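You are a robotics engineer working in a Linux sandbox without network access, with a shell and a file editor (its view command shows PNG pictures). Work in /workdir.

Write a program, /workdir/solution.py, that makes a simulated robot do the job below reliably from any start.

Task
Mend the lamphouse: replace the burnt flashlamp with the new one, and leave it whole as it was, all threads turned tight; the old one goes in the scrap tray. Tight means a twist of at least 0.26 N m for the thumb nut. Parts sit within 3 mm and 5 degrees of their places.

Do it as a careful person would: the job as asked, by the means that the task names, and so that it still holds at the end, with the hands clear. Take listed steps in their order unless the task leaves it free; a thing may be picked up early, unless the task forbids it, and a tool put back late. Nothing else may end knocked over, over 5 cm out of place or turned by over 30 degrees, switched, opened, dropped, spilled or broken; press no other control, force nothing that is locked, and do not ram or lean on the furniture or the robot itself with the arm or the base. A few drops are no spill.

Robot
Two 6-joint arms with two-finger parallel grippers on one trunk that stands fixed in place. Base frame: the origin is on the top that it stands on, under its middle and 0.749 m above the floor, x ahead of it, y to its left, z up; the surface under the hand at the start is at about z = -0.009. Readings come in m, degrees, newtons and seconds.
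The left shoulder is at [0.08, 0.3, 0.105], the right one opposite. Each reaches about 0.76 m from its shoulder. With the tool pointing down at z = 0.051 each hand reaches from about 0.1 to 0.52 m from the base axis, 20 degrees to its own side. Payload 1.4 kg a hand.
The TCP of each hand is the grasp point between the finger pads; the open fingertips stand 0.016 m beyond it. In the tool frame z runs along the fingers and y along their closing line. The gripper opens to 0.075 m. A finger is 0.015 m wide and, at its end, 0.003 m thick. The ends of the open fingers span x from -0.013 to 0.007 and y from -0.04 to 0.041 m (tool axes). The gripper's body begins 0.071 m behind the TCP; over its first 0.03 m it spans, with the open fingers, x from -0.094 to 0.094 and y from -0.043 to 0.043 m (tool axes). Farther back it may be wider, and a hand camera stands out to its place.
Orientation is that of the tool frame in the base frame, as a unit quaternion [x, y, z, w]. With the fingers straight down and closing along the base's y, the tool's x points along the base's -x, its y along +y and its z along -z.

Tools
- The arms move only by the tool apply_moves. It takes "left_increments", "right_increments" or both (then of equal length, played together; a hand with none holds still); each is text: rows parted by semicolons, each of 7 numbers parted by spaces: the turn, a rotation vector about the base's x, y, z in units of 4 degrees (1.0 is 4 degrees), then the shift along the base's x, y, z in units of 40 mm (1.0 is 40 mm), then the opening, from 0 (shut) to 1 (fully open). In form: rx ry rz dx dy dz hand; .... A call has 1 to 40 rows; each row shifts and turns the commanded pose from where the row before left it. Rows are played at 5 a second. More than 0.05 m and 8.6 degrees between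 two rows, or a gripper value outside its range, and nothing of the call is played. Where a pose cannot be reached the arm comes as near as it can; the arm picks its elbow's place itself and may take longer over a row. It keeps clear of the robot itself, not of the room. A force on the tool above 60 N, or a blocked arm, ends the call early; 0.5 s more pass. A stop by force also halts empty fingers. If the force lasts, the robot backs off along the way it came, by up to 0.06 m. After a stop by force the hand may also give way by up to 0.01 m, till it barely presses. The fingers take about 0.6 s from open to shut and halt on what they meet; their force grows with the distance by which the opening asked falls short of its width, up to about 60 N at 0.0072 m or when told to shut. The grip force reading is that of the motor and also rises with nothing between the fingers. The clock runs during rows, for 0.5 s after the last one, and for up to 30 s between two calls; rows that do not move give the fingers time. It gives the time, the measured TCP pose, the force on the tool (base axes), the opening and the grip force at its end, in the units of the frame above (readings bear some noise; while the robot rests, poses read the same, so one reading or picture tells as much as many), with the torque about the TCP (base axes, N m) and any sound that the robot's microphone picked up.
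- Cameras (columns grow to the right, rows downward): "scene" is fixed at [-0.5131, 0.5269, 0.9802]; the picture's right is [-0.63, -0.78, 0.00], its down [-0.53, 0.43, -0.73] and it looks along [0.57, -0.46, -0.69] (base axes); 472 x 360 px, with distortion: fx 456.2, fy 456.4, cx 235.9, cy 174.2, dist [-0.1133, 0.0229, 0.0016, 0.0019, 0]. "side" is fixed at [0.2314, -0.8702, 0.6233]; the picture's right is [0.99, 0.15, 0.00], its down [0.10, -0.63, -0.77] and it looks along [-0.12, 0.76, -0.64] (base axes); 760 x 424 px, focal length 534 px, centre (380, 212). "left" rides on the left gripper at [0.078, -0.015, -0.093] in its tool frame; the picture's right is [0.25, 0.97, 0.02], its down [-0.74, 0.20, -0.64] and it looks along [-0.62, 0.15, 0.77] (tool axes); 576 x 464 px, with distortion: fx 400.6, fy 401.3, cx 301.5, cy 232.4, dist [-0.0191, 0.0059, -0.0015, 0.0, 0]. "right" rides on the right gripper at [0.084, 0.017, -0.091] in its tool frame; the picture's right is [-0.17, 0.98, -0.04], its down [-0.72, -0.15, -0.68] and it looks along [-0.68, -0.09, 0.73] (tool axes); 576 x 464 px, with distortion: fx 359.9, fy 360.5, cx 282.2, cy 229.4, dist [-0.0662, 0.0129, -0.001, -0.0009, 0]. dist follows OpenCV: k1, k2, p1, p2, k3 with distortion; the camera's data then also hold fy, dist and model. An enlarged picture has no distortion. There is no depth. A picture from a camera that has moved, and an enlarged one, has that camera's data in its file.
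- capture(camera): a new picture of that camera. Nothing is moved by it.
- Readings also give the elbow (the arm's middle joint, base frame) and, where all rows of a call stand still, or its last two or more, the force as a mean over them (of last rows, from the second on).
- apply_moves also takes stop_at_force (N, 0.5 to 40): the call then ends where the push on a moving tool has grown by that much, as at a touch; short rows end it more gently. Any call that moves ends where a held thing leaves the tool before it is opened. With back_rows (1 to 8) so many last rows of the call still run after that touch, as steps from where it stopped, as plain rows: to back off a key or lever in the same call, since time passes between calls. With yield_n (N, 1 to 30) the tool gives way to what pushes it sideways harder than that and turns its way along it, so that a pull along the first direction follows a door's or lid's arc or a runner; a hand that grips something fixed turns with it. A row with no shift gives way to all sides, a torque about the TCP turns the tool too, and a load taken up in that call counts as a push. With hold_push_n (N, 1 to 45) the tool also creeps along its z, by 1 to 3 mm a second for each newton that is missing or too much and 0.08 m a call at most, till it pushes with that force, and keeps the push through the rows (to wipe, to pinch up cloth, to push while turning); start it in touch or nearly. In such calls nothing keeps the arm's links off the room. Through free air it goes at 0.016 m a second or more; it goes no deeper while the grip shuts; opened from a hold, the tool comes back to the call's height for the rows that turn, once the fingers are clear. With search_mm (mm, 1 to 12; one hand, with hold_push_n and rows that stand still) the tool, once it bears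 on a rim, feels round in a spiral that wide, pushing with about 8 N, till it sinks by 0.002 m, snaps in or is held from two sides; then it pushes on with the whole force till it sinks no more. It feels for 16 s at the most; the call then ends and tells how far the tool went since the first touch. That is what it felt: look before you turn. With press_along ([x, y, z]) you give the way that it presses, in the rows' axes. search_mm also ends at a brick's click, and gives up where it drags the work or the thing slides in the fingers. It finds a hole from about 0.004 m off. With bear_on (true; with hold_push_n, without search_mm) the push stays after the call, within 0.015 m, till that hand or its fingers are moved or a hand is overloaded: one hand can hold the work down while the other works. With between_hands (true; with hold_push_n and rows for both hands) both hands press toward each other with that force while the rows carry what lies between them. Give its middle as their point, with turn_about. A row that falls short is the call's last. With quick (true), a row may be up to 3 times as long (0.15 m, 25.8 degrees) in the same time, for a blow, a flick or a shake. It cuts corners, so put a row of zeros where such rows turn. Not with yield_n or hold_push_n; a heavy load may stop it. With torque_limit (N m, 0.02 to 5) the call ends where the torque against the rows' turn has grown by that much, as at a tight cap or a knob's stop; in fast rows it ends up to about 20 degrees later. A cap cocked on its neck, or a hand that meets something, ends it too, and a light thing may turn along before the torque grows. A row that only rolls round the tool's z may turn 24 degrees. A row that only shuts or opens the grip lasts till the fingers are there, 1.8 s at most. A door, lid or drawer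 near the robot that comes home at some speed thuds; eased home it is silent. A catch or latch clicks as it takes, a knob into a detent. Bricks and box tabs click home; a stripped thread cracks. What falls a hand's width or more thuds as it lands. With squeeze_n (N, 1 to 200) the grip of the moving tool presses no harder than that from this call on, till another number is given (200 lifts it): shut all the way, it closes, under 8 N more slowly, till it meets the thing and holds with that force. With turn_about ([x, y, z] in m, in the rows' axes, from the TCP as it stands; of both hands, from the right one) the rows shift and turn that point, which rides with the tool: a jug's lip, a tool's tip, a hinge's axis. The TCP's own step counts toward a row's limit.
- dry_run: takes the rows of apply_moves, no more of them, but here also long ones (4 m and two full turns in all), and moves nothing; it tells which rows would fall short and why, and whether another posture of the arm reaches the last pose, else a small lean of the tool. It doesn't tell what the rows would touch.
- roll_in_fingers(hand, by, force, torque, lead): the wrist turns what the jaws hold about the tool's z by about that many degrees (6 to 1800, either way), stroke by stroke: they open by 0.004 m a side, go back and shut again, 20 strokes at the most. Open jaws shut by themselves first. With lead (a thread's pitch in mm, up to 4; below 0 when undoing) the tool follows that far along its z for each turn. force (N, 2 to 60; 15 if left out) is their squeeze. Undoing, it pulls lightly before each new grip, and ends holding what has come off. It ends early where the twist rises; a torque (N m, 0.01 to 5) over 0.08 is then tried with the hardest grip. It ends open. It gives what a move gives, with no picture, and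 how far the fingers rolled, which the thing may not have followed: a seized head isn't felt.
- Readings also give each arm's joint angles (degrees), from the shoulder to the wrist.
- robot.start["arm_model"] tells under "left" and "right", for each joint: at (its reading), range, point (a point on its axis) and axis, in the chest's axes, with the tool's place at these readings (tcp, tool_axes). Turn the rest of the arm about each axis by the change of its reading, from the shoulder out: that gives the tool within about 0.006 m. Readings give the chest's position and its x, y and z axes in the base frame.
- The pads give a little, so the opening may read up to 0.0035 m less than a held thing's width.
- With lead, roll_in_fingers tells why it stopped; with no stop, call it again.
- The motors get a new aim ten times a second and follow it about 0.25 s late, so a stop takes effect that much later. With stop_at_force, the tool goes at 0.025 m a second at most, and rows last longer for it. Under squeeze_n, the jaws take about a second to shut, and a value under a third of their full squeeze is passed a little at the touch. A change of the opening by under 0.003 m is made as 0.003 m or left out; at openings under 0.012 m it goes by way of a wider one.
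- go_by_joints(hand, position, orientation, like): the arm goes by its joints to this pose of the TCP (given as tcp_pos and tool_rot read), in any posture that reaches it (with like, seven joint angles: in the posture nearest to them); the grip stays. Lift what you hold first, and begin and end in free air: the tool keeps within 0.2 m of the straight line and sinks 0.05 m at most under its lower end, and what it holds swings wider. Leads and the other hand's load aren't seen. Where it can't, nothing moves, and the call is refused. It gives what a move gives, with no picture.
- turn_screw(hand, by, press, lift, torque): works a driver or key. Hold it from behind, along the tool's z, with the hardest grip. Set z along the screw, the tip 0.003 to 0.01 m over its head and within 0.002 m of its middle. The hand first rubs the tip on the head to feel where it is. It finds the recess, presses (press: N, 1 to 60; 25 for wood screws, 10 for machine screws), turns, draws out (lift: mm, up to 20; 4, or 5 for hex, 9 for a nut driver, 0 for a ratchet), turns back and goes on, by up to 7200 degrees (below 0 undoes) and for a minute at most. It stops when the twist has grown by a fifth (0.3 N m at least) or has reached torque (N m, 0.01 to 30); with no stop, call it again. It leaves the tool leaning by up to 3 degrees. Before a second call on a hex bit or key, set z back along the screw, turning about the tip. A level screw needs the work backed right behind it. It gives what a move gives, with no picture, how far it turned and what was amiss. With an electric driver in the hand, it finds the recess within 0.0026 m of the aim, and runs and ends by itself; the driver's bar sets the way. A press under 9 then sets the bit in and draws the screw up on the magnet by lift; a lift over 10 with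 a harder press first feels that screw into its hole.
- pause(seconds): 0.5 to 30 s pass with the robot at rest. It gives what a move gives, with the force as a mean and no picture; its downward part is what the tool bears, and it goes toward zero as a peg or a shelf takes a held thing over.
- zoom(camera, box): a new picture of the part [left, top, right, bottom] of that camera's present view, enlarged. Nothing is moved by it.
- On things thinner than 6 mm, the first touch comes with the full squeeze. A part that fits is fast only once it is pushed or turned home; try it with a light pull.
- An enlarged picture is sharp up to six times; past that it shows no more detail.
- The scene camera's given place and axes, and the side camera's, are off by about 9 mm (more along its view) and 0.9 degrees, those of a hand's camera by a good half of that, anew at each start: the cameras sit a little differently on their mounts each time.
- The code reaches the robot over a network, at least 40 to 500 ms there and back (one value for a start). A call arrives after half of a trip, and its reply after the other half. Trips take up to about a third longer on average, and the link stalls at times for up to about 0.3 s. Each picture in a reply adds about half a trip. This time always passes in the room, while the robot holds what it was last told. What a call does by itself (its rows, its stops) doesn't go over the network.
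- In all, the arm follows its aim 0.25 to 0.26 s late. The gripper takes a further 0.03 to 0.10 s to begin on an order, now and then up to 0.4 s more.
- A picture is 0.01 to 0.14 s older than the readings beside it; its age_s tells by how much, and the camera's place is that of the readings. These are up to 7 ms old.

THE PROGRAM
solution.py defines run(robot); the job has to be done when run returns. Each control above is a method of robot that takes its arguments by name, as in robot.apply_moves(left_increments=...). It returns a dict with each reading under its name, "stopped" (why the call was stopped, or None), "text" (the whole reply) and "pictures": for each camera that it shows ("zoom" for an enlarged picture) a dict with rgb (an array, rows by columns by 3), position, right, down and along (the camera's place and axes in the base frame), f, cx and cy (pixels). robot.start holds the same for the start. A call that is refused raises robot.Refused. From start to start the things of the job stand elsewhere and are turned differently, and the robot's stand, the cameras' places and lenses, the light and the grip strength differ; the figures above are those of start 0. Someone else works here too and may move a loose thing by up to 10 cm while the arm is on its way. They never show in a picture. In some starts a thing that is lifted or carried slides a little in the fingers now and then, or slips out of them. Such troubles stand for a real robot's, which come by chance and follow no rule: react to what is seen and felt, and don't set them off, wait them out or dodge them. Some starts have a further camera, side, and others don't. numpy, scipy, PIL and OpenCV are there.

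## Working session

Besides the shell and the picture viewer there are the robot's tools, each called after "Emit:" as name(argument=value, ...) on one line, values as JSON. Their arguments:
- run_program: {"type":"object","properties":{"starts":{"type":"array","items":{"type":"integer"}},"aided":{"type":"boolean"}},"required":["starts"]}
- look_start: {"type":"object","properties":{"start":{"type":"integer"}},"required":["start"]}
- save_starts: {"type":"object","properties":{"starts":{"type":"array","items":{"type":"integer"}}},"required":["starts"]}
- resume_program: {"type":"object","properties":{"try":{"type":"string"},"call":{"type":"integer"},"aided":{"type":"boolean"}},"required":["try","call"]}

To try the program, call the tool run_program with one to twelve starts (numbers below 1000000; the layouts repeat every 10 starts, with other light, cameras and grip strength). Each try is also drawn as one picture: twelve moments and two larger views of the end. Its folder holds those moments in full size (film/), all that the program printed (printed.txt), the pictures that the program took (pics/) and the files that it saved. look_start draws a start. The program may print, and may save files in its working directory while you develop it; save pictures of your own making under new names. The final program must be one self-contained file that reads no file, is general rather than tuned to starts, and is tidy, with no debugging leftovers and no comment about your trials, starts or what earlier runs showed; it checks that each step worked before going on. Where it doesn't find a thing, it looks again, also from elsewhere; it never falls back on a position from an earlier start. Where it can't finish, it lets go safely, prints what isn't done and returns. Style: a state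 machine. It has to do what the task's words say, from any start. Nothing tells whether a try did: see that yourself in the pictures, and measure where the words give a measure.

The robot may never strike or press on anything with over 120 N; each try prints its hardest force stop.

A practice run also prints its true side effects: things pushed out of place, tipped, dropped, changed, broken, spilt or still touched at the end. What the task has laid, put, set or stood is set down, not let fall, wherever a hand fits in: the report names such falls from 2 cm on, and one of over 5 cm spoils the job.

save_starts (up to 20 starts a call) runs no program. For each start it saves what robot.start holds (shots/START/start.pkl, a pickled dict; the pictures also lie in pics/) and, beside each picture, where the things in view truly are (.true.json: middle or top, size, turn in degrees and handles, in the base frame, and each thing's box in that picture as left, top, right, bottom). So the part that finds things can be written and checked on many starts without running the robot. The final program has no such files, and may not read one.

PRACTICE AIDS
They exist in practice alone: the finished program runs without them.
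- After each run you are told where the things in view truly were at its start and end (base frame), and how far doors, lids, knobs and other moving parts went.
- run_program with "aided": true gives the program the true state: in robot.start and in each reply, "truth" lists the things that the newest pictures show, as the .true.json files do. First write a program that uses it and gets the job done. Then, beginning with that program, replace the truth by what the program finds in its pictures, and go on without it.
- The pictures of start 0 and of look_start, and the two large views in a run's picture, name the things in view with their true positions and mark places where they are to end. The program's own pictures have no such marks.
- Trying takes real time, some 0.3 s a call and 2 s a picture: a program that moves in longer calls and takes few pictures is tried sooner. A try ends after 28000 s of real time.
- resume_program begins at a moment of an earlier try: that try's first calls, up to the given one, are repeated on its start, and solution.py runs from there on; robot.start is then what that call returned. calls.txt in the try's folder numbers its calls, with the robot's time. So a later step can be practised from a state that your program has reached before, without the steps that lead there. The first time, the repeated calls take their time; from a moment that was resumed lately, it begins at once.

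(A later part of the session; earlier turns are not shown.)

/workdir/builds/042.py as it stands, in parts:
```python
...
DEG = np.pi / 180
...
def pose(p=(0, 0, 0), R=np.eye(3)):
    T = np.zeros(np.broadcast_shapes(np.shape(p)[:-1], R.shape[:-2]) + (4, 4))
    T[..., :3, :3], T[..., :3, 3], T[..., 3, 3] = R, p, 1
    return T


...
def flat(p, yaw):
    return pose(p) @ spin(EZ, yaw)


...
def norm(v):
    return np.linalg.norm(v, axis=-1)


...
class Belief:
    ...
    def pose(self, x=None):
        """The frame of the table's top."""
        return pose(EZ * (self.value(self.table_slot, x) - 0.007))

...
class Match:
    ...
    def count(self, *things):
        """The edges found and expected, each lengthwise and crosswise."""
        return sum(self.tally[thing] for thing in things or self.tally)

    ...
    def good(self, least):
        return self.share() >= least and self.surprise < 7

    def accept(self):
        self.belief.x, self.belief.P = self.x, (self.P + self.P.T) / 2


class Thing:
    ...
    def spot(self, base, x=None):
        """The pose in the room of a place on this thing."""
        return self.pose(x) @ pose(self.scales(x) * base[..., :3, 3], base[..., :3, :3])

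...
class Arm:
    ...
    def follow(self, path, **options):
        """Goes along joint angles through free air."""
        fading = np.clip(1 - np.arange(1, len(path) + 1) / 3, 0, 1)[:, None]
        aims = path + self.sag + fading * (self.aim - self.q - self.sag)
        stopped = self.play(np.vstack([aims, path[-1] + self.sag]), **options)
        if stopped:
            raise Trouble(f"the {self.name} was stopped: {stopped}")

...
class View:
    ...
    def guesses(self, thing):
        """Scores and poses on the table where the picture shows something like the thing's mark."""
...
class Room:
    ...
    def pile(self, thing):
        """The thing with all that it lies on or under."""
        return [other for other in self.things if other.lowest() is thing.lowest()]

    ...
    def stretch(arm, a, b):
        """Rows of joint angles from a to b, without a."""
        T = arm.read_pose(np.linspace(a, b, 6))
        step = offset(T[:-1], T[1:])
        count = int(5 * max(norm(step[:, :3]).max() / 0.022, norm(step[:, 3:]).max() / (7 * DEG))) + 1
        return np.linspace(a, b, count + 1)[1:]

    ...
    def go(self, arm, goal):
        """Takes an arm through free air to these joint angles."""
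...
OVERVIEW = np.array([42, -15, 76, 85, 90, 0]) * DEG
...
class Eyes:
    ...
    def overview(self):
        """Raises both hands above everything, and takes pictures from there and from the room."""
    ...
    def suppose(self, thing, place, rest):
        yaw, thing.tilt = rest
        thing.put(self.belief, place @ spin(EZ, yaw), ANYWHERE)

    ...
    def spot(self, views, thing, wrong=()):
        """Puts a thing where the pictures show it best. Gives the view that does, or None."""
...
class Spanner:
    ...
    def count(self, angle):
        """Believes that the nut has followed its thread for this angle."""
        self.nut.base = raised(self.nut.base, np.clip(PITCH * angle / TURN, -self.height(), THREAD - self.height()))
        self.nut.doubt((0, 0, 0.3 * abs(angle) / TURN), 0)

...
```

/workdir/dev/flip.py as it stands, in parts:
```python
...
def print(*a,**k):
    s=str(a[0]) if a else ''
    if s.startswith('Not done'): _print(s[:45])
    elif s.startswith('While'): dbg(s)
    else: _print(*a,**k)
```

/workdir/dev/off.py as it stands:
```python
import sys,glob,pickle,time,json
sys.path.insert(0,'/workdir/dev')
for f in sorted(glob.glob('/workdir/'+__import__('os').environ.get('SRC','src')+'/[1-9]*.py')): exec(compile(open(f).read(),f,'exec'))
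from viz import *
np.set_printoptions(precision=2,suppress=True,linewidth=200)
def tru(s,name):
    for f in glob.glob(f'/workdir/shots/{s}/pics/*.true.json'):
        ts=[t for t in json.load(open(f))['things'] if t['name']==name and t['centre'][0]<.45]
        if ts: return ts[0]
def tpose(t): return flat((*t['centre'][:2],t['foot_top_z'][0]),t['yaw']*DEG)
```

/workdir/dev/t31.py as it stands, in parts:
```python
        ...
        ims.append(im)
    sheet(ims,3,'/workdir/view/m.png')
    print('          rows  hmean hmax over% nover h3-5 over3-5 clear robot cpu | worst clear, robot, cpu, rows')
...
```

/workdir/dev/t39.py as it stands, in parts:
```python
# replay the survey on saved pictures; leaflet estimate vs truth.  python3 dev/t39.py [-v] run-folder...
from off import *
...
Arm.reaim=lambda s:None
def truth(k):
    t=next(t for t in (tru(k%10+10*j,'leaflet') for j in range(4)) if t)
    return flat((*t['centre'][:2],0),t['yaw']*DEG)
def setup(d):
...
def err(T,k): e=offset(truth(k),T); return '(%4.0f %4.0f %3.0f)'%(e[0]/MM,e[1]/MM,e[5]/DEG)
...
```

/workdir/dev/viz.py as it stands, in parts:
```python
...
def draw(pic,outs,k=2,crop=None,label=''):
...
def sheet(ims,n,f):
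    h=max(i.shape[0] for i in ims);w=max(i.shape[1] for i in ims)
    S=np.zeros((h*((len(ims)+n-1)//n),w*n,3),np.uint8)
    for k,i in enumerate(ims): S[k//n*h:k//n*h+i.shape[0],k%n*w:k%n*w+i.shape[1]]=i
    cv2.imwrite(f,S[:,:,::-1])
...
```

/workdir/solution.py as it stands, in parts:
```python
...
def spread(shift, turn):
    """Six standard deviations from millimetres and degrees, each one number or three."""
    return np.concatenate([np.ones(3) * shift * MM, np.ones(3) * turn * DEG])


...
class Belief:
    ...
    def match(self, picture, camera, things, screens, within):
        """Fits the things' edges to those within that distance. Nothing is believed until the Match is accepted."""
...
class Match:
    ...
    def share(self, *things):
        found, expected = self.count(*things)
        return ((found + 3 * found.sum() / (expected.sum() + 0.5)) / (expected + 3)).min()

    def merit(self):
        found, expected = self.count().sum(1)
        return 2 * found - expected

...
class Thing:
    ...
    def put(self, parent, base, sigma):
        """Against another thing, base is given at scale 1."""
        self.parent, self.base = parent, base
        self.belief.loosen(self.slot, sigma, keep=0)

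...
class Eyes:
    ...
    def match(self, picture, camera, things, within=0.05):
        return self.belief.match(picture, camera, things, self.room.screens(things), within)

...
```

```bash
cd /workdir; python3 - <<'E'
s=open('dev/t39.py').read()
s=s.replace("def truth(k):\n","def truth(k):\n    if k%10==4: return flat((.395,.07,0),-100*DEG)   # rough: layout 4 gives no truth\n")
open('dev/t39.py','w').write(s)
E
time python3 dev/t39.py -v runs/042_start164 runs/039_start154 runs/036_start144 runs/036_start134
```

```text
   left 0.46 (  64   37   2) share 0.47 surprise 1.2 [[3.0, 3.0], [5.0, 7.0]]
   left 0.46 (  65   34   6) share 0.35 surprise 0.5 [[2.0, 3.0], [5.0, 8.0]]
   left 0.44 ( 110   39   6) share 0.48 surprise 1.3 [[2.0, 4.0], [5.0, 8.0]]
   right 0.44 (  39  293 -34) share 0.22 surprise 0.5 [[2.0, 2.0], [8.0, 8.0]]
   scene 0.47 ( -33 -123  -2) share 0.33 surprise 0.7 [[3.0, 2.0], [7.0, 7.0]]
   scene 0.38 (-152 -122   6) share 0.32 surprise 0.6 [[2.0, 2.0], [6.0, 7.0]]
   scene 0.37 (  17   20  -2) share 0.43 surprise 0.3 [[3.0, 3.0], [7.0, 7.0]]
   s/029_left.png ( 108   47   3)
   /040_right.png ( 105   49   3)
   s/050_left.png (  91   45   3)
   s/056_left.png (  87   42   2)
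   s/062_left.png (  87   40   2)
   s/068_left.png (  87   40   2)
   s/075_left.png (  88   31   2)
   s/077_left.png (  88   26   2)
042_start164 left( 116   56   2) ( 115   56   2) (  88   26   2)
   left 0.64 (  72   37   2) share 0.38 surprise 0.5 [[3.0, 3.0], [6.0, 8.0]]
   left 0.54 ( 101   61 -14) share 0.27 surprise 0.7 [[2.0, 2.0], [6.0, 9.0]]
   left 0.45 ( 102   73 -22) share 0.26 surprise 0.8 [[2.0, 2.0], [6.0, 9.0]]
   right 0.62 (  58    1   2) share 0.76 surprise 1.2 [[7.0, 6.0], [8.0, 8.0]]
   right 0.58 (  47    7  -2) share 0.77 surprise 1.2 [[7.0, 6.0], [8.0, 8.0]]
   right 0.41 ( -55   -3   2) share 0.34 surprise 1.2 [[6.0, 2.0], [9.0, 8.0]]
   scene 0.73 (  57   13   2) share 0.60 surprise 0.3 [[5.0, 4.0], [6.0, 6.0]]
   scene 0.40 (-107 -180  26) share 0.38 surprise 0.7 [[2.0, 2.0], [5.0, 4.0]]
   scene 0.40 (-121 -175  22) share 0.31 surprise 0.6 [[2.0, 1.0], [5.0, 4.0]]
   s/031_left.png (  29    1   1)
   /041_right.png (  28    1   1)
   s/051_left.png (  26   -3   2)
   s/057_left.png (  26   -2   2)
   s/063_left.png (  27   -2   2)
   s/069_left.png (  26   -3   2)
   s/076_left.png (  25   -3   2)
   s/078_left.png (  27   -2   2)
039_start154 right(  37    7   1) (  34    8   1) (  27   -2   2)
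   left 0.70 (  64   37   2) share 0.33 surprise 0.4 [[3.0, 3.0], [7.0, 9.0]]
   left 0.69 (  70   30  -2) share 0.55 surprise 2.1 [[4.0, 5.0], [6.0, 9.0]]
   left 0.45 ( 117    4  18) share 0.36 surprise 0.9 [[2.0, 4.0], [7.0, 8.0]]
   right 0.58 (  47    7  -2) share 0.71 surprise 1.0 [[6.0, 5.0], [6.0, 8.0]]
   right 0.57 (  42   12   2) share 0.71 surprise 1.0 [[6.0, 5.0], [6.0, 8.0]]
   right 0.41 (  39  293 -34) share 0.24 surprise 0.3 [[2.0, 2.0], [8.0, 8.0]]
   scene 0.79 (  12   11   2) share 0.67 surprise 0.7 [[6.0, 4.0], [7.0, 7.0]]
   scene 0.76 (  10   20  -2) share 0.67 surprise 0.8 [[6.0, 4.0], [7.0, 7.0]]
   scene 0.51 (-190 -126   6) share 0.31 surprise 0.7 [[3.0, 2.0], [7.0, 6.0]]
   s/031_left.png (  32    0   1)
   /041_right.png (  27    3   1)
   s/051_left.png (  24   -3   2)
   s/057_left.png (  24   -3   2)
   s/063_left.png (  23   -4   2)
   s/069_left.png (  24   -3   2)
   s/076_left.png (  23   -3   2)
   s/078_left.png (  23   -4   2)
036_start144 scene(  19   11   0) (  33    4   1) (  23   -4   2)
   left 0.57 (  72   37   2) share 0.37 surprise 0.4 [[3.0, 3.0], [6.0, 8.0]]
   left 0.53 (  96   25   6) share 0.52 surprise 1.0 [[3.0, 5.0], [6.0, 9.0]]
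   left 0.48 ( 100   15  10) share 0.40 surprise 0.6 [[2.0, 4.0], [6.0, 8.0]]
   right 0.58 (  58    1   2) share 0.49 surprise 0.8 [[5.0, 4.0], [6.0, 8.0]]
   right 0.57 (  47    7  -2) share 0.77 surprise 1.2 [[6.0, 6.0], [7.0, 8.0]]
   right 0.44 ( -80   43 -18) share 0.40 surprise 1.0 [[4.0, 3.0], [8.0, 8.0]]
   scene 0.77 (  61   -6  -2) share 0.65 surprise 0.6 [[6.0, 4.0], [7.0, 7.0]]
   scene 0.74 (  58  -11   2) share 0.60 surprise 0.6 [[6.0, 4.0], [7.0, 7.0]]
   scene 0.52 ( -43 -135   2) share 0.26 surprise 0.5 [[4.0, 1.0], [7.0, 7.0]]
   s/029_left.png (  33    2   1)
   /040_right.png (  33    3   1)
   s/050_left.png (  30   -0   2)
   s/056_left.png (  30   -1   2)
   s/062_left.png (  30   -1   2)
   s/067_left.png (  31   -1   2)
   s/075_left.png (  32   -1   2)
   s/077_left.png (  31   -1   2)
036_start134 scene(  65    1   0) (  36    4   1) (  31   -1   2)
real	0m37.884s
user	0m57.314s
sys	0m0.104s
```

```bash
cd /workdir
python3 - <<'E' > /tmp/dirs.txt
import glob
seen={}
for d in sorted(glob.glob('runs/0*_start*')):
    r=int(d[5:8])
    if r>=22 and r not in (29,33) and glob.glob(d+'/pics/005_scene.png'): seen[int(d.split('start')[-1])]=d
print('\n'.join(seen[k] for k in sorted(seen)))
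E
wc -l /tmp/dirs.txt; sed -i 's/flat((.395,.07,0),-100\*DEG) /flat((.395,.07,0),-100*DEG)@flat((.027,-.002,0),2*DEG) /' dev/t39.py
export OMP_NUM_THREADS=1 OPENBLAS_NUM_THREADS=1
(python3 dev/t39.py $(awk 'NR%2' /tmp/dirs.txt) > /tmp/a.txt & python3 dev/t39.py $(awk 'NR%2==0' /tmp/dirs.txt) > /tmp/b.txt; wait); sort -t t -k3 -n /tmp/a.txt /tmp/b.txt | sed 's/^..._start//; s/  */ /g; s/( /(/g' > /tmp/leaf_v8.txt; cat /tmp/leaf_v8.txt
```

```text
124 /tmp/dirs.txt
40 left(-5 1 -1) (-7 2 -0) (1 -0 -1)
41 left(2 10 -0) (-3 10 1) (10 0 -1)
42 left(-2 6 -1) (-3 15 1) (0 6 -0)
43 right(7 21 -0) (1 18 0) (-7 14 1)
45 right(9 16 -1) (5 9 -0) (-2 -1 1)
46 left(-3 8 -1) (3 16 -0) (-2 6 0)
47 right(-1 17 -0) (-1 17 -0) (-1 12 -1)
48 scene(-17 5 0) (-4 -1 1) (-8 -3 1)
49 right(8 18 -1) (6 -1 1) (-2 -8 1)
50 left(-5 1 -1) (-4 4 -0) (5 -1 -1)
51 scene(-1 -1 -0) (-1 9 0) (10 3 -1)
52 left(-14 4 -1) (-15 13 1) (-3 4 -1)
53 left(-6 15 0) (1 9 -1) (-2 10 -0)
54 scene(8 2 -2) (9 10 -2) (2 -2 -0)
55 scene(-4 2 -0) (3 3 -1) (-3 -3 1)
56 right(7 8 0) (2 9 0) (-4 6 1)
57 left(-15 13 2) (-7 10 0) (5 6 -1)
58 right(3 1 1) (-5 2 1) (-4 -5 0)
59 right(8 19 -2) (7 5 -0) (-1 -8 1)
60 left(-1 9 -1) (-3 3 -1) (4 1 -1)
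61 scene(-4 1 -1) (2 9 -1) (13 -1 -1)
62 left(-3 7 -1) (-8 9 0) (2 6 -0)
63 left(-5 12 0) (-5 12 0) (-1 14 -0)
64 scene(43 0 -2) (17 5 -1) (-3 1 1)
65 right(6 21 -2) (5 10 -1) (-6 -2 0)
66 left(-2 7 -1) (2 14 -0) (1 8 -0)
67 left(-15 11 2) (-4 3 -1) (0 6 -0)
68 left(0 16 2) (3 11 1) (-5 2 1)
69 right(8 19 -2) (5 1 0) (-1 -7 1)
70 scene(-4 2 -0) (-6 7 -0) (3 2 -1)
71 left(1 9 -0) (4 6 -0) (12 -1 -1)
72 left(-2 5 -1) (-4 14 1) (1 6 0)
73 right(9 17 -0) (4 13 -0) (-7 11 0)
74 left(11 14 -3) (10 17 -2) (2 -1 -0)
75 left(10 3 -2) (4 9 -1) (-1 1 0)
76 left(-5 5 -1) (1 11 -0) (1 5 -0)
77 right(-2 5 -1) (-2 4 -0) (-1 9 -1)
78 right(0 6 0) (0 6 0) (-10 1 1)
79 right(9 19 -2) (8 6 -1) (1 -6 1)
80 scene(1 -11 -2) (-2 1 -1) (6 -1 -1)
81 scene(12 8 -0) (2 15 -0) (10 2 -1)
82 left(-12 12 -1) (-12 16 0) (-8 6 -0)
83 left(-4 14 -0) (-2 12 -1) (-1 10 -0)
84 scene(-94 3 -2) (-92 13 -1) (-104 -0 0)
85 scene(-5 -1 -0) (-1 3 -0) (-0 -2 -0)
86 left(-5 9 -1) (7 13 -1) (-3 6 0)
87 right(-1 3 -1) (-5 5 -0) (1 6 -1)
88 right(2 1 1) (2 5 0) (-3 -4 0)
89 right(8 19 -2) (5 3 0) (-0 -5 1)
90 scene(-17 11 -0) (-9 7 -0) (0 -1 -0)
91 scene(10 15 -1) (4 10 -1) (11 -1 -1)
92 left(-1 12 -1) (-4 14 1) (2 7 -0)
93 scene(1 2 -1) (-2 2 -0) (-4 6 -0)
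94 left(8 3 -1) (9 16 -1) (-4 4 0)
95 right(7 21 -2) (2 10 -0) (-2 -2 0)
96 left(-2 10 -1) (2 12 -0) (3 6 -0)
97 right(1 14 -1) (-6 8 -0) (0 8 -1)
98 scene(-4 6 -0) (-4 -3 1) (-5 -4 1)
99 right(9 18 -1) (10 7 -1) (0 -10 1)
100 left(-2 1 -1) (3 -1 -1) (5 -1 -1)
101 scene(3 9 1) (1 12 0) (8 -2 -0)
102 scene(-5 21 -0) (-6 15 1) (3 6 -0)
103 scene(11 14 -2) (7 17 -1) (-1 9 -1)
104 scene(4 -2 -3) (10 9 -2) (-1 -0 0)
105 right(7 10 -2) (6 4 -1) (-2 -5 0)
106 left(-2 9 -1) (2 13 -0) (5 5 -0)
107 left(-15 15 2) (-2 11 -0) (-4 13 0)
108 right(2 2 1) (-4 -0 1) (-10 -2 1)
109 right(6 21 -2) (6 11 -0) (1 -5 1)
110 left(-6 -1 -1) (-8 9 0) (-0 2 -1)
111 scene(2 9 -1) (2 15 -0) (9 2 -0)
112 left(-2 7 -1) (-3 7 -1) (2 5 -0)
113 left(-7 13 -0) (0 11 -1) (-3 12 -0)
114 scene(10 18 1) (1 15 1) (-4 3 1)
115 left(10 2 -2) (7 6 -1) (-5 2 0)
116 right(7 19 -0) (1 12 -0) (-3 9 0)
117 right(1 4 -1) (-8 1 0) (1 8 -1)
118 scene(9 4 -2) (3 3 -0) (-6 -2 1)
119 right(9 18 -1) (6 4 -0) (-4 -5 1)
120 scene(-2 0 -1) (-3 5 -1) (4 4 -1)
121 left(7 10 0) (1 7 0) (12 -0 -0)
122 right(-16 10 3) (-6 16 1) (0 6 -0)
123 scene(-1 33 -2) (-6 14 -1) (-2 14 -0)
124 left(14 16 -3) (13 17 -2) (7 -1 -1)
125 right(6 20 -2) (1 10 -0) (-8 1 1)
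127 right(1 3 -1) (-6 2 -0) (2 8 -1)
131 left(0 9 0) (-3 9 1) (-3 15 0)
132 left(-3 7 -1) (-9 13 1) (2 6 -1)
133 scene(20 6 -0) (3 7 -0) (-6 10 0)
134 scene(39 0 -2) (11 9 -1) (6 0 -0)
135 right(7 22 -2) (1 11 -0) (-1 -1 0)
136 right(7 17 -0) (2 12 -1) (-1 8 0)
137 left(-15 12 2) (-8 10 0) (-2 12 -0)
138 right(2 3 1) (-0 2 1) (-5 1 1)
139 scene(6 33 -0) (-1 8 0) (-1 -6 1)
140 left(-3 3 -1) (1 1 -0) (3 1 -1)
141 scene(-4 -3 -0) (3 3 -0) (6 1 -1)
142 scene(-10 15 -0) (-4 17 1) (-2 11 1)
143 scene(-20 24 -3) (-7 18 -2) (1 11 -1)
144 scene(-7 13 -2) (7 5 -1) (-4 -2 0)
145 right(7 12 -2) (5 6 -1) (-1 -3 0)
146 left(-3 6 -1) (1 16 -0) (-1 9 0)
147 right(-2 19 -0) (-2 18 -0) (4 9 -1)
148 right(3 2 0) (-2 2 1) (-6 -2 1)
149 right(9 19 -1) (7 4 -0) (-2 -9 1)
150 left(-2 6 -1) (-2 3 -1) (4 2 -1)
151 scene(-4 -4 -2) (3 12 -1) (14 -2 -1)
152 left(-1 13 -1) (-5 16 1) (0 12 0)
153 left(-6 12 0) (1 9 -0) (-5 9 0)
154 right(10 9 -1) (8 10 -1) (-2 -1 -0)
155 left(9 2 -2) (8 6 -1) (-1 -1 0)
156 right(8 19 -0) (1 14 -0) (-2 6 0)
157 right(0 16 -1) (0 16 -1) (-3 7 -0)
158 scene(-2 4 -1) (0 1 0) (-7 -4 1)
159 right(7 20 -2) (6 2 0) (-0 -7 1)
160 left(-5 1 -1) (-4 5 -0) (5 4 -1)
161 scene(22 7 -1) (2 10 -0) (13 3 -1)
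162 right(-15 9 3) (-6 17 1) (4 10 -0)
163 scene(-7 -6 -0) (-8 5 -0) (-4 7 -0)
164 left(32 15 -1) (17 19 0) (15 13 0)
165 right(5 22 -2) (1 10 0) (-1 -1 0)
166 left(-4 9 -1) (4 14 -1) (-2 8 0)
167 scene(7 4 -1) (-7 -1 -1) (4 2 -1)
168 right(-8 9 -0) (-9 4 1) (-8 2 1)
```

```bash
cd /workdir; cmp solution.py builds/final_v8.py && echo same
export OMP_NUM_THREADS=1 OPENBLAS_NUM_THREADS=1; grep 'start84$' /tmp/dirs.txt; python3 dev/t39.py -v $(grep 'start84$' /tmp/dirs.txt); sed -n 493,596p solution.py
cat > dev/t40.py <<'E'
from t39 import *
ims=[]
for d in sys.argv[1:]:
    rb,R,E,views,at,later=setup(d); L=R.leaflet
    for v in views:
        L.put(R.belief,truth(rb.k),spread((5,5,.2),(.1,.1,1)))
        m=E.match(v.picture,v.camera,[L])
        ims.append(cv2.resize(draw(v.picture,m.lines,1,label='%s %s share %.2f merit %.1f'%(rb.k,v.camera.name,m.share(),m.merit())),(576,464)))
sheet(ims,3,'/workdir/view/m.png')
E
rm -f view/m.png; python3 dev/t40.py $(grep -E 'start(84|164)$' /tmp/dirs.txt)
```

```text
same
runs/028_start84
   left 0.50 ( -59   38  -0) share 0.83 surprise 2.0 [[5.0, 4.0], [6.0, 5.0]]
   left 0.49 ( -58   28   4) share 0.59 surprise 1.2 [[4.0, 3.0], [5.0, 5.0]]
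   left 0.43 ( -44    4  12) share 0.47 surprise 1.0 [[2.0, 3.0], [5.0, 4.0]]
   right 0.60 ( -70    2  -4) share 0.81 surprise 1.8 [[6.0, 6.0], [6.0, 8.0]]
   right 0.58 ( -67    2  -0) share 0.80 surprise 1.7 [[6.0, 6.0], [6.0, 8.0]]
   right 0.46 (-196   38 -16) share 0.49 surprise 0.7 [[4.0, 4.0], [7.0, 8.0]]
   scene 0.89 ( -97    2  -0) share 0.69 surprise 0.8 [[6.0, 5.0], [7.0, 7.0]]
   scene 0.86 ( -93    4  -4) share 0.72 surprise 1.0 [[7.0, 5.0], [7.0, 7.0]]
   scene 0.52 ( 586   86  -0) share 0.33 surprise 0.3 [[1.0, 1.0], [2.0, 4.0]]
   s/030_left.png ( -99    5  -1)
   /040_right.png (-102    8  -0)
   s/049_left.png (-104    5  -0)
   s/056_left.png (-103    2  -0)
   s/062_left.png (-103    1   0)
   s/068_left.png (-103    0   0)
   s/074_left.png (-104    0   0)
   s/076_left.png (-104   -0   0)
028_start84 scene( -94    4  -2) ( -94   14  -1) (-104   -0   0)
class Outline:
    """The edge points of one solid that should show in a picture, and the picture's edges near them."""

    STEP = 5.0
    CHOICES = 5

    def __init__(self, picture, solid, T, placed):
        eye = np.linalg.inv(T)[:3, 3]
        rows = solid.edges_from(eye)
        to_eye = unit(eye - rows[:, :3])
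        facing = np.stack([(to_eye * rows[:, 6:9]).sum(1), (to_eye * rows[:, 9:12]).sum(1)], 1)
        points = apply(T, rows[:, :3])
        pixels = picture.project(points)
        run = picture.project(points + rows[:, 3:6] @ T[:3, :3].T * rows[:, 14:15]) - pixels
        keep = (facing.max(1) > 0) & (points[:, 2] > 0.02) & picture.shows(pixels)
        way = np.cumsum(norm(run) * keep) // self.STEP
        keep &= np.diff(way, prepend=0) > 0
        rows, points, pixels, run, facing = rows[keep], points[keep], pixels[keep], run[keep], facing[keep]
        self.count = len(rows)
        if not self.count:
            return
        normal = unit(run[:, ::-1] * (1, -1))
        outward = picture.project(points + (rows[:, 6:9] + rows[:, 9:12]) @ T[:3, :3].T * 1e-4) - pixels
        normal *= np.where((normal * outward).sum(1) < 0, -1, 1)[:, None]
        depth, behind = first_hit(placed, picture.rays(pixels + normal))
        distance = norm(points)
        stuff = rows[:, 12].astype(int)
        keep = depth > distance * (1 - 2.5 / picture.focal[0]) - 0.5 * MM
        keep &= ~(np.isin(stuff, (DARK, HAND)) & (behind == HAND))
        behind = np.where(facing.min(1) > 0, stuff, behind)
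        keep &= (stuff != RED) | (behind != RED)
        self.count = int(keep.sum())
        if not self.count:
            return
        self.picture, self.local, self.points = picture, rows[keep, :3], points[keep]
        self.pixels, self.normal, self.stuff, self.edge = pixels[keep], normal[keep], stuff[keep], rows[keep, 15]
        self.behind, self.lengthwise = behind[keep], np.abs(rows[keep, 3]) > 0.7
        _, edge, members = np.unique(self.edge, return_inverse=True, return_counts=True)
        self.weight = rows[keep, 13] * np.where(self.behind == self.stuff, 0.4, 1.0) / (1 + members[edge] / 15)
        self.stuff[(facing[keep].max(1) < 0.35) & np.isin(self.stuff, (GOLD, ORANGE, BLUE, RED))] = PLAIN
        self.blur = np.hypot(0.7, 0.15 * MM * picture.focal[0] / np.median(distance))

    def search(self, reach):
        """The strongest fitting changes of colour along each point's normal."""
        reach = int(np.ceil(reach))
        steps = np.arange(-reach - 3, reach + 4)[None, :, None]
        line = self.pixels[:, None] + steps * self.normal[:, None]
        tangent = self.normal[:, None, ::-1] * (1, -1)
        rgb = np.mean([self.picture.colours(line + k * tangent) for k in (-2, -1, 0, 1, 2)], 0)
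        slope = norm(rgb[:, 3:-1] - rgb[:, 1:-3])
        inner, outer = rgb[:, :-4], rgb[:, 4:]
        strength = slope / (slope + 4 + 0.04 * (inner + outer).mean(2))
        for stuff in np.unique(self.stuff):
            own = self.stuff == stuff
            glare = (stuff == GOLD) * ramp((inner[own] / self.picture.gain)[..., :2].min(-1), 205, 235)
            strength[own] *= 0.05 + 0.95 * np.maximum(looks_like(inner[own], stuff), glare)
        for stuff in (ORANGE, BLUE, DARK):
            beyond = self.behind == stuff
            strength[beyond] *= 0.3 + 0.7 * looks_like(outer[beyond], stuff)
        for stuff in (ORANGE, BLUE, GOLD, RED):
            ends = (self.stuff == stuff) & (self.behind != stuff)
            strength[ends] *= 1 - 0.7 * looks_like(outer[ends], stuff)
        dark = np.isin(self.stuff, (DARK, HAND)) & (self.behind == ROOM)
        strength[dark] *= np.where(outer[dark].sum(2) > inner[dark].sum(2), 1, 0.15)
        before, here, after = slope[:, :-2], slope[:, 1:-1], slope[:, 2:]
        strength = strength[:, 1:-1] * ((here > before) & (here >= after)) * ramp(here, 2, 6)
        place = np.arange(-reach, reach + 1) + 0.5 * (after - before) / np.maximum(2 * here - before - after, 1e-6)
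        best = np.argsort(-strength, 1)[:, :self.CHOICES]
        self.strength = np.take_along_axis(strength, best, 1)
        self.place = np.clip(np.take_along_axis(place, best, 1), -reach - 1, reach + 1)

    def slopes(self, changes):
        """How the points move along their normals with each change (3 x 4 x n) of the solid's map."""
        lens = np.stack([((self.picture.project(self.points + 1e-5 * axis) - self.pixels) * self.normal).sum(1)
                         for axis in np.eye(3)], 1) / 1e-5
        local = np.column_stack([self.local, np.ones(self.count)])
        return (lens[:, :, None] * local[:, None]).reshape(-1, 12) @ changes.reshape(12, -1)

    def support(self):
        """From 0 to 1 for each point, whether an edge lies where it is expected."""
        self.search(3 * self.blur)
        return ramp((self.strength * np.exp(-0.5 * (self.place / self.blur) ** 2)).max(1), 0.1, 0.3)


def align(slopes, place, strength, weight, prior_mean, starts, widths):
    """Finds the step that puts most points on edges; its prior is the unit normal law.

    Returns the step, and the trust that each point earns."""
    steps = np.array(starts, float)
    eye = np.eye(slopes.shape[1])
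    for width in widths:
        miss = place - (steps @ slopes.T)[:, :, None]
        pull = strength * np.exp(-0.5 * np.minimum((miss / width) ** 2, 60))
        total = pull.sum(2) + 1e-12
        target = (pull * place).sum(2) / total
        trust = weight * total / (total + 0.08)
        weighted = slopes.T * (trust / width ** 2)[:, None]
        steps = np.linalg.solve(weighted @ slopes + eye, weighted @ target[:, :, None] + prior_mean[:, None])[:, :, 0]
    best = np.argmax((weight * np.log(pull.max(2) + 0.08)).sum(1) - 0.5 * ((steps - prior_mean) ** 2).sum(1))
    return steps[best], trust[best]


# ----------------------------------------------------------------------------- what the robot believes
```

View /workdir/view/m.png

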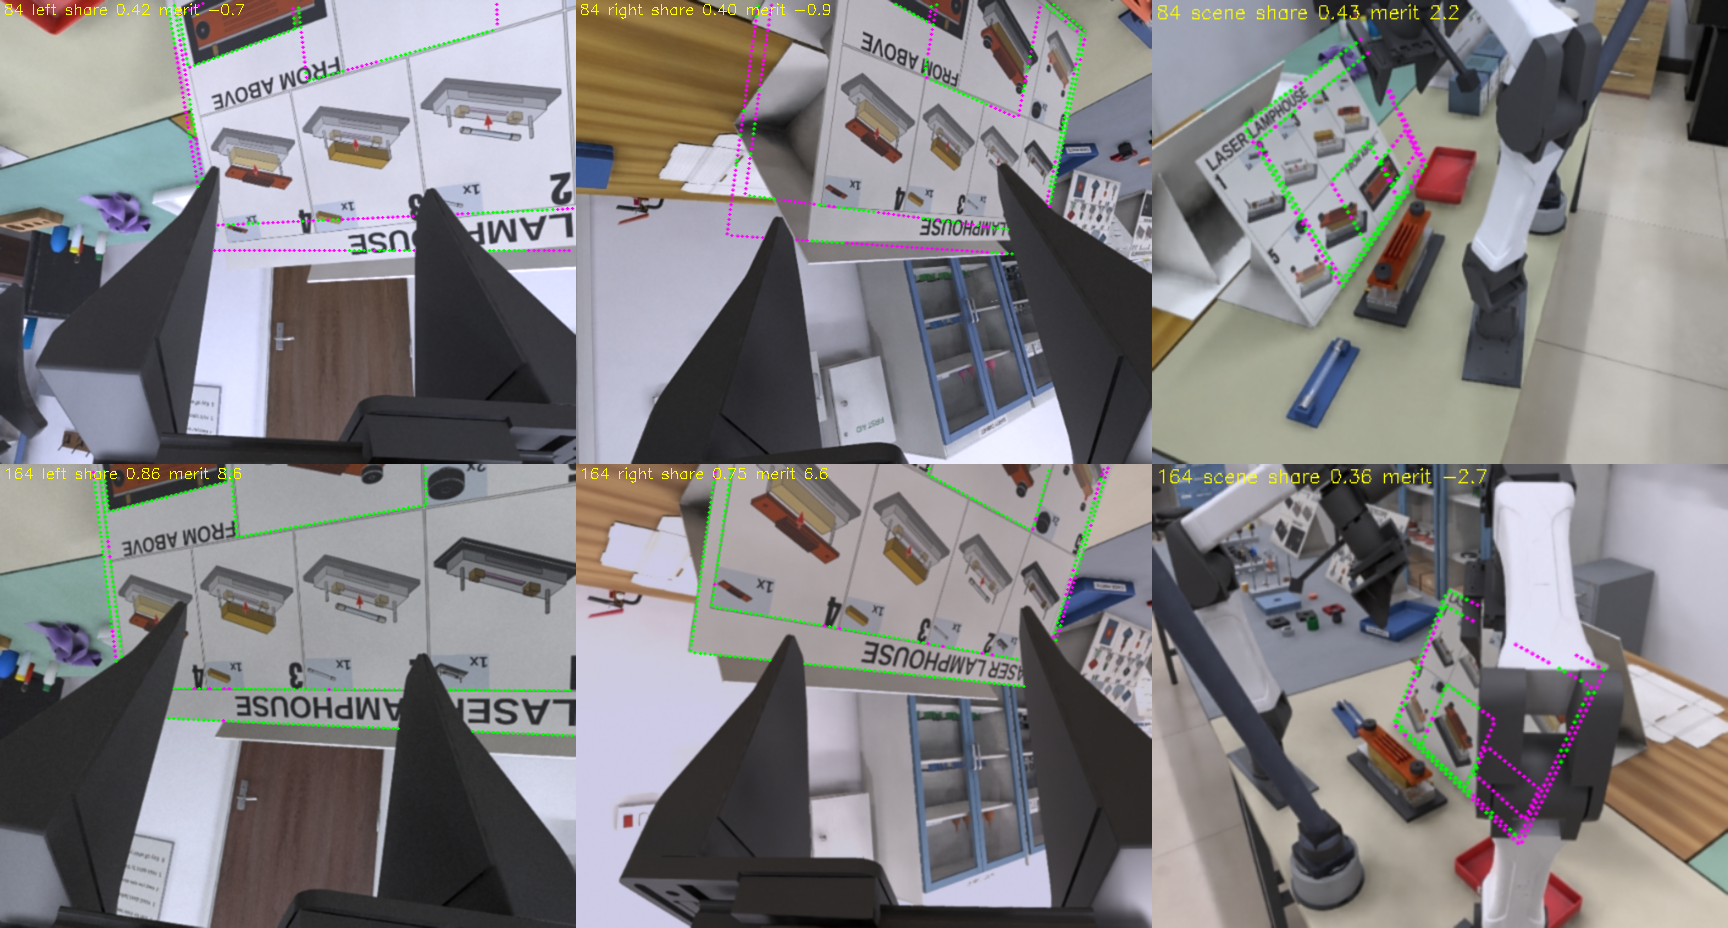

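```bash
cd /workdir
ls src; cat dev/ed.py; grep -n 'overview(\|OVERVIEW' src/*.py; F=$(grep -l 'def overview' src/*.py); cat > /tmp/e.py <<E
f='/workdir/$F'
E
cat >> /tmp/e.py <<'E'
s=open(f).read()
def rep(a,b):
    global s
    assert s.count(a)==1,a
    s=s.replace(a,b)
rep('''    def overview(self):
        """Raises both hands above everything, and takes pictures from there and from the room."""
        for arm in self.room.arms:
            if self.room.leaflet.parent:
                self.room.go(arm, OVERVIEW)
            else:
                risen = np.concatenate([arm.q[:1], OVERVIEW[1:]])
                arm.follow(np.vstack([self.room.stretch(arm, arm.q, risen), self.room.stretch(arm, risen, OVERVIEW)]))
''','''    def overview(self, inward=OVERVIEW[0]):
        """Raises both hands above everything, and takes pictures from there and from the room."""
        for arm in self.room.arms:
            risen, goal = [np.append(swivel, OVERVIEW[1:]) for swivel in (arm.q[0], inward)]
            if self.room.leaflet.parent:
                self.room.go(arm, goal)
            else:
                arm.follow(np.vstack([self.room.stretch(arm, arm.q, risen), self.room.stretch(arm, risen, goal)]))
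''')
rep('''    def survey(self):
''','''    def confirm(self, views, thing):
        """Fits a thing to each view that shows it clearly. Gives the merits of those fits."""
        merits = []
        for view in views:
            match = self.match(view.picture, view.camera, self.room.pile(thing))
            if match.good(0.6) and match.merit() > 4:
                match.accept()
                merits.append(match.merit())
        return merits

    def agree(self, views, thing):
        """Puts a thing where it fits all these views best, if two or more show it there. Tells whether they do."""
        belief, found = self.belief, []
        before = belief.x, belief.P
        for k, place in [(k, place) for k, view in enumerate(views) for _, place in view.guesses(thing)]:
            self.suppose(thing, place, thing.rests[0])
            merits = self.confirm(views[k:] + views[:k], thing)
            if len(merits) > 1:
                found.append((sum(merits), place, belief.x, belief.P))
            belief.x, belief.P = before
        if found:
            _, thing.base, belief.x, belief.P = max(found, key=lambda each: each[0])
        else:
            thing.parent = None
        return bool(found)

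    def survey(self):
''')
rep('''            views = self.overview()
            for thing in (room.leaflet, room.body, room.tray, room.cradle):
                thing.parent = None
                first = self.spot(views, thing)
                for view in [view for view in views if first and view is not first]:
                    match = self.match(view.picture, view.camera, room.pile(thing))
                    if match.good(0.6) and match.merit() > 4:
                        match.accept()
''','''            sought = [room.leaflet, room.body, room.tray, room.cradle]
            for share in (1, 0.7, 0.4, 1):
                views = self.overview(share * OVERVIEW[0])
                if self.agree(views, room.leaflet):
                    sought.remove(room.leaflet)
                    break
            for thing in sought:
                thing.parent = None
                first = self.spot(views, thing)
                self.confirm([view for view in views if first and view is not first], thing)
''')
open(f,'w').write(s)
E
python3 /tmp/e.py; cat > dev/t41.py <<'E'
# v9 leaflet search on saved survey pictures.  SEEDS=n python3 dev/t41.py folders
from t39 import *
for d in sys.argv[1:]:
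  for seed in range(int(os.environ.get('SEEDS',1))):
    rb,R,E,views,at,later=setup(d); L=R.leaflet; R.belief.random=np.random.default_rng(seed); log=[]
    c=E.confirm
    def confirm(v,t):
        m=c(v,t)
        if t is L: log.append((sum(m),len(m),L.pose()))
        return m
    E.confirm=confirm; t0=time.time(); ok=E.agree(views,L); dt=time.time()-t0
    best=max(log,key=lambda e:e[0]); rivals=[e for e in log if norm((e[2]-best[2])[:2,3])>.035]
    rv=max(rivals,key=lambda e:e[0]) if rivals else (0,0)
    got=''
    for thing in [R.body,R.tray,R.cradle] if ok else []:
        first=E.spot(views,thing); c([v for v in views if first and v is not first],thing); got+='+' if first else '-'
    print(rb.k,'ok' if ok else 'NO',err(best[2],rb.k).replace('  ',' '),'best %.0f/%d rival %.0f/%d'%(*best[:2],*rv[:2]),got,'%.0fs'%dt,flush=True)
E
export OMP_NUM_THREADS=1 OPENBLAS_NUM_THREADS=1; SEEDS=10 python3 dev/t41.py runs/042_start164
(python3 dev/t41.py $(awk 'NR%2' /tmp/dirs.txt) > /tmp/a.txt & python3 dev/t41.py $(awk 'NR%2==0' /tmp/dirs.txt) > /tmp/b.txt; wait); sort -n /tmp/a.txt /tmp/b.txt | sed 's/  */ /g; s/( /(/g' > /tmp/leaf_v9.txt; cat /tmp/leaf_v9.txt
```

```text
10_geometry.py
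20_solids.py
25_shapes.py
30_vision.py
40_belief.py
50_arm.py
55_view.py
60_room.py
70_eyes.py
80_hands.py
85_spanner.py
90_job.py
def sub(f,*pairs):
    import glob
    f=glob.glob('/workdir/src/'+f+'*')[0] if '/' not in f else f
    s=open(f).read()
    for a,b in zip(pairs[::2],pairs[1::2]):
        if isinstance(a,tuple):
            assert s.count(a[0])==1,(f,a[0],s.count(a[0])); i=s.index(a[0]); j=s.index(a[1],i+1) if a[1] else len(s); s=s[:i]+b+s[j:]
        else:
            assert s.count(a)==1,(f,a,s.count(a)); s=s.replace(a,b)
    open(f,'w').write(s)
src/70_eyes.py:3:OVERVIEW = np.array([42, -15, 76, 85, 90, 0]) * DEG
src/70_eyes.py:70:    def overview(self):
src/70_eyes.py:74:                self.room.go(arm, OVERVIEW)
src/70_eyes.py:76:                risen = np.concatenate([arm.q[:1], OVERVIEW[1:]])
src/70_eyes.py:77:                arm.follow(np.vstack([self.room.stretch(arm, arm.q, risen), self.room.stretch(arm, risen, OVERVIEW)]))
src/70_eyes.py:204:                views = self.overview()
src/70_eyes.py:223:            views = self.overview()
164 ok (  4  8 -0) best 16/2 rival 0/0 +++ 4s
164 ok (  9  16 -2) best 16/2 rival 0/0 +++ 4s
164 ok (  4  8 -0) best 15/2 rival 0/0 +++ 3s
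164 ok (  5  8 -0) best 15/2 rival 0/0 +++ 3s
164 ok (  4  8 -0) best 16/2 rival 0/0 +++ 3s
164 ok (  6  10 -1) best 16/2 rival 0/0 +++ 4s
164 ok (  6  10 -1) best 16/2 rival 0/0 +++ 3s
164 ok (  6  16 -1) best 16/2 rival 0/0 +++ 3s
164 ok (  4  7 -0) best 16/2 rival 0/0 +++ 3s
164 ok (  4  8 -0) best 16/2 rival 0/0 +++ 3s
40 ok (-5 4 -1) best 15/2 rival 0/0 +++ 3s
41 ok (0 8 1) best 19/2 rival 0/0 +++ 4s
42 ok (-8 13 1) best 17/2 rival 0/0 -++ 3s
43 NO (-3 10 -0) best 6/1 rival 0/0 3s
45 ok (5 9 -0) best 17/2 rival 0/0 +++ 4s
46 ok (3 11 -1) best 23/3 rival 0/0 +++ 4s
47 NO (-1 18 -0) best 8/1 rival 0/0 3s
48 ok (-3 -2 1) best 23/3 rival 0/0 +++ 4s
49 ok (7 2 1) best 23/3 rival 0/0 +++ 4s
50 ok (-3 10 -0) best 21/3 rival 0/0 +++ 4s
51 ok (0 8 -0) best 25/3 rival 0/0 -+- 3s
52 ok (-5 17 1) best 18/2 rival 0/0 +++ 4s
53 ok (-1 10 -1) best 17/2 rival 0/0 ++- 4s
54 ok (10 9 -2) best 32/3 rival 0/0 +++ 4s
55 ok (6 5 -1) best 24/3 rival 0/0 +++ 4s
56 ok (5 9 -0) best 13/2 rival 0/0 +++ 3s
57 ok (-4 8 -1) best 20/3 rival 0/0 ++- 4s
58 ok (-4 1 1) best 18/2 rival 0/0 -++ 4s
59 ok (7 7 0) best 18/2 rival 0/0 +++ 4s
60 ok (-5 5 -1) best 17/2 rival 0/0 --+ 4s
61 ok (0 15 -1) best 25/3 rival 0/0 ++- 4s
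62 ok (-8 8 -0) best 15/2 rival 0/0 +++ 4s
63 NO (-4 10 -0) best 7/1 rival 0/0 4s
64 ok (11 10 -2) best 27/3 rival 0/0 +++ 4s
65 ok (6 18 -2) best 25/3 rival 0/0 +++ 3s
66 ok (3 15 -0) best 21/3 rival 0/0 +++ 4s
67 ok (-4 3 -1) best 18/2 rival 0/0 +++ 5s
68 ok (-3 6 0) best 22/2 rival 0/0 +++ 4s
69 ok (7 7 0) best 17/2 rival 0/0 ++- 4s
70 ok (-6 9 -0) best 26/3 rival 0/0 +++ 4s
71 ok (4 5 -0) best 17/2 rival 0/0 +++ 4s
72 ok (-5 12 -0) best 24/3 rival 0/0 ++- 4s
73 ok (4 13 -0) best 21/3 rival 0/0 +++ 4s
74 ok (6 10 -1) best 19/2 rival 0/0 +++ 4s
75 ok (6 9 -1) best 21/3 rival 0/0 ++- 4s
76 ok (1 12 -0) best 17/2 rival 0/0 +++ 4s
77 ok (2 6 1) best 13/2 rival 0/0 +-+ 4s
78 ok (-1 -3 2) best 14/2 rival 0/0 +++ 3s
79 ok (11 11 -1) best 20/3 rival 0/0 +++ 3s
80 ok (0 9 -1) best 27/3 rival 0/0 +++ 4s
81 ok (2 15 -0) best 23/3 rival 0/0 -+- 4s
82 ok (-4 18 1) best 20/2 rival 0/0 -++ 4s
83 ok (-2 19 1) best 16/2 rival 0/0 +++ 4s
84 ok (-90 15 -1) best 29/3 rival 0/0 +++ 4s
85 ok (0 3 -1) best 24/3 rival 0/0 +++ 4s
86 ok (-2 16 0) best 21/2 rival 0/0 +++ 4s
87 ok (-5 4 -0) best 20/3 rival 0/0 +++ 5s
88 ok (-3 3 1) best 22/2 rival 0/0 +++ 4s
89 ok (7 9 -0) best 22/3 rival 0/0 ++- 4s
90 ok (-7 5 -0) best 25/3 rival 0/0 +++ 4s
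91 ok (3 11 -1) best 22/3 rival 0/0 +++ 4s
92 ok (-7 11 0) best 27/3 rival 0/0 +++ 4s
93 ok (-3 3 -1) best 9/2 rival 0/0 +++ 4s
94 ok (9 7 -2) best 26/3 rival 0/0 +++ 5s
95 ok (3 10 -1) best 22/2 rival 0/0 ++- 4s
96 ok (2 16 -0) best 20/2 rival 0/0 +-+ 4s
97 ok (-6 7 -0) best 18/2 rival 0/0 ++- 4s
98 ok (-3 5 0) best 19/2 rival 0/0 +-+ 4s
99 ok (11 15 -1) best 27/3 rival 0/0 +++ 4s
100 ok (1 1 -1) best 19/3 rival 0/0 +++ 4s
101 ok (9 8 -0) best 17/2 rival 0/0 +++ 4s
102 ok (-7 13 1) best 26/3 rival 0/0 +++ 4s
103 ok (7 14 -1) best 12/2 rival 0/0 +++ 3s
104 ok (10 8 -2) best 30/3 rival 0/0 +++ 4s
105 ok (3 6 -1) best 21/3 rival 0/0 +++ 4s
106 ok (0 13 -0) best 23/3 rival 0/0 ++- 4s
107 ok (-3 9 -0) best 22/3 rival 0/0 +++ 3s
108 ok (-3 3 1) best 20/2 rival 0/0 +++ 3s
109 NO (12 8 -0) best 6/1 rival 0/0 3s
110 ok (-5 3 -0) best 15/2 rival 0/0 +++ 4s
111 ok (4 15 -0) best 23/3 rival 0/0 +++ 4s
112 ok (-3 5 -1) best 24/3 rival 0/0 -+- 4s
113 ok (5 13 -1) best 25/3 rival 0/0 +++ 4s
114 ok (2 16 0) best 25/3 rival 0/0 ++- 5s
115 ok (6 5 -1) best 24/3 rival 0/0 +-+ 4s
116 ok (-0 12 0) best 25/3 rival 0/0 +-+ 4s
117 ok (-11 12 0) best 14/2 rival 0/0 +++ 4s
118 ok (-2 6 1) best 21/2 rival 0/0 +++ 5s
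119 ok (7 5 0) best 18/2 rival 0/0 +-+ 5s
120 ok (-1 10 -1) best 22/3 rival 0/0 +++ 5s
121 ok (3 9 0) best 26/3 rival 0/0 +++ 4s
122 ok (-7 17 1) best 17/2 rival 0/0 -++ 5s
123 ok (-5 9 -1) best 11/2 rival 0/0 ++- 4s
124 ok (8 8 -1) best 21/2 rival 0/0 +++ 6s
125 ok (3 10 -0) best 19/2 rival 0/0 +++ 5s
127 ok (-5 2 -0) best 13/2 rival 0/0 +++ 5s
131 ok (-3 8 1) best 16/2 rival 0/0 -+- 3s
132 ok (-9 13 1) best 17/2 rival 0/0 +++ 4s
133 ok (4 13 -0) best 10/2 rival 0/0 +++ 3s
134 ok (12 5 -2) best 23/3 rival 0/0 +++ 5s
135 ok (2 9 -0) best 19/2 rival 0/0 +++ 4s
136 ok (2 12 -0) best 25/3 rival 0/0 +++ 4s
137 ok (-6 7 -0) best 17/2 rival 0/0 +++ 4s
138 ok (-2 10 1) best 24/2 rival 0/0 +-+ 5s
139 ok (5 13 -1) best 27/3 rival 0/0 +++ 4s
140 ok (4 -0 -1) best 19/3 rival 0/0 +-+ 5s
141 ok (3 4 -0) best 21/3 rival 0/0 +++ 4s
142 ok (-4 16 1) best 27/3 rival 0/0 ++- 5s
143 NO (-4 15 1) best 5/1 rival 0/0 4s
144 ok (9 10 -2) best 27/3 rival 0/0 +++ 5s
145 ok (4 7 -1) best 22/2 rival 0/0 +++ 5s
146 ok (-0 15 0) best 19/2 rival 0/0 +++ 4s
147 ok (-4 9 -0) best 14/2 rival 0/0 +-+ 4s
148 ok (-3 6 1) best 20/2 rival 0/0 +-+ 5s
149 ok (10 8 -0) best 19/3 rival 0/0 +++ 4s
150 ok (-1 2 -1) best 25/3 rival 0/0 +++ 4s
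151 ok (4 13 -1) best 25/3 rival 0/0 ++- 4s
152 ok (-3 15 1) best 31/3 rival 0/0 +++ 5s
153 ok (-0 9 -1) best 14/2 rival 0/0 +++ 5s
154 ok (6 10 -1) best 22/2 rival 0/0 +++ 5s
155 ok (5 6 -1) best 16/2 rival 0/0 +++ 4s
156 ok (3 14 -0) best 25/3 rival 0/0 +++ 4s
157 ok (-11 3 0) best 16/2 rival 0/0 +-+ 4s
158 ok (-4 2 1) best 20/2 rival 0/0 +++ 4s
159 ok (4 12 1) best 19/2 rival 0/0 +-+ 4s
160 ok (-2 1 -1) best 18/2 rival 4/1 +++ 4s
161 ok (3 13 -1) best 28/3 rival 0/0 ++- 4s
162 ok (-6 16 1) best 19/2 rival 0/0 +++ 5s
163 ok (-8 3 -0) best 11/2 rival 0/0 +++ 4s
164 ok (4 8 -0) best 16/2 rival 0/0 +++ 4s
165 ok (4 6 -1) best 15/2 rival 0/0 +-+ 4s
166 ok (6 14 -1) best 22/3 rival 0/0 ++- 5s
167 ok (-3 8 -0) best 20/3 rival 0/0 +++ 4s
168 ok (-1 6 0) best 23/2 rival 0/0 +++ 5s
```

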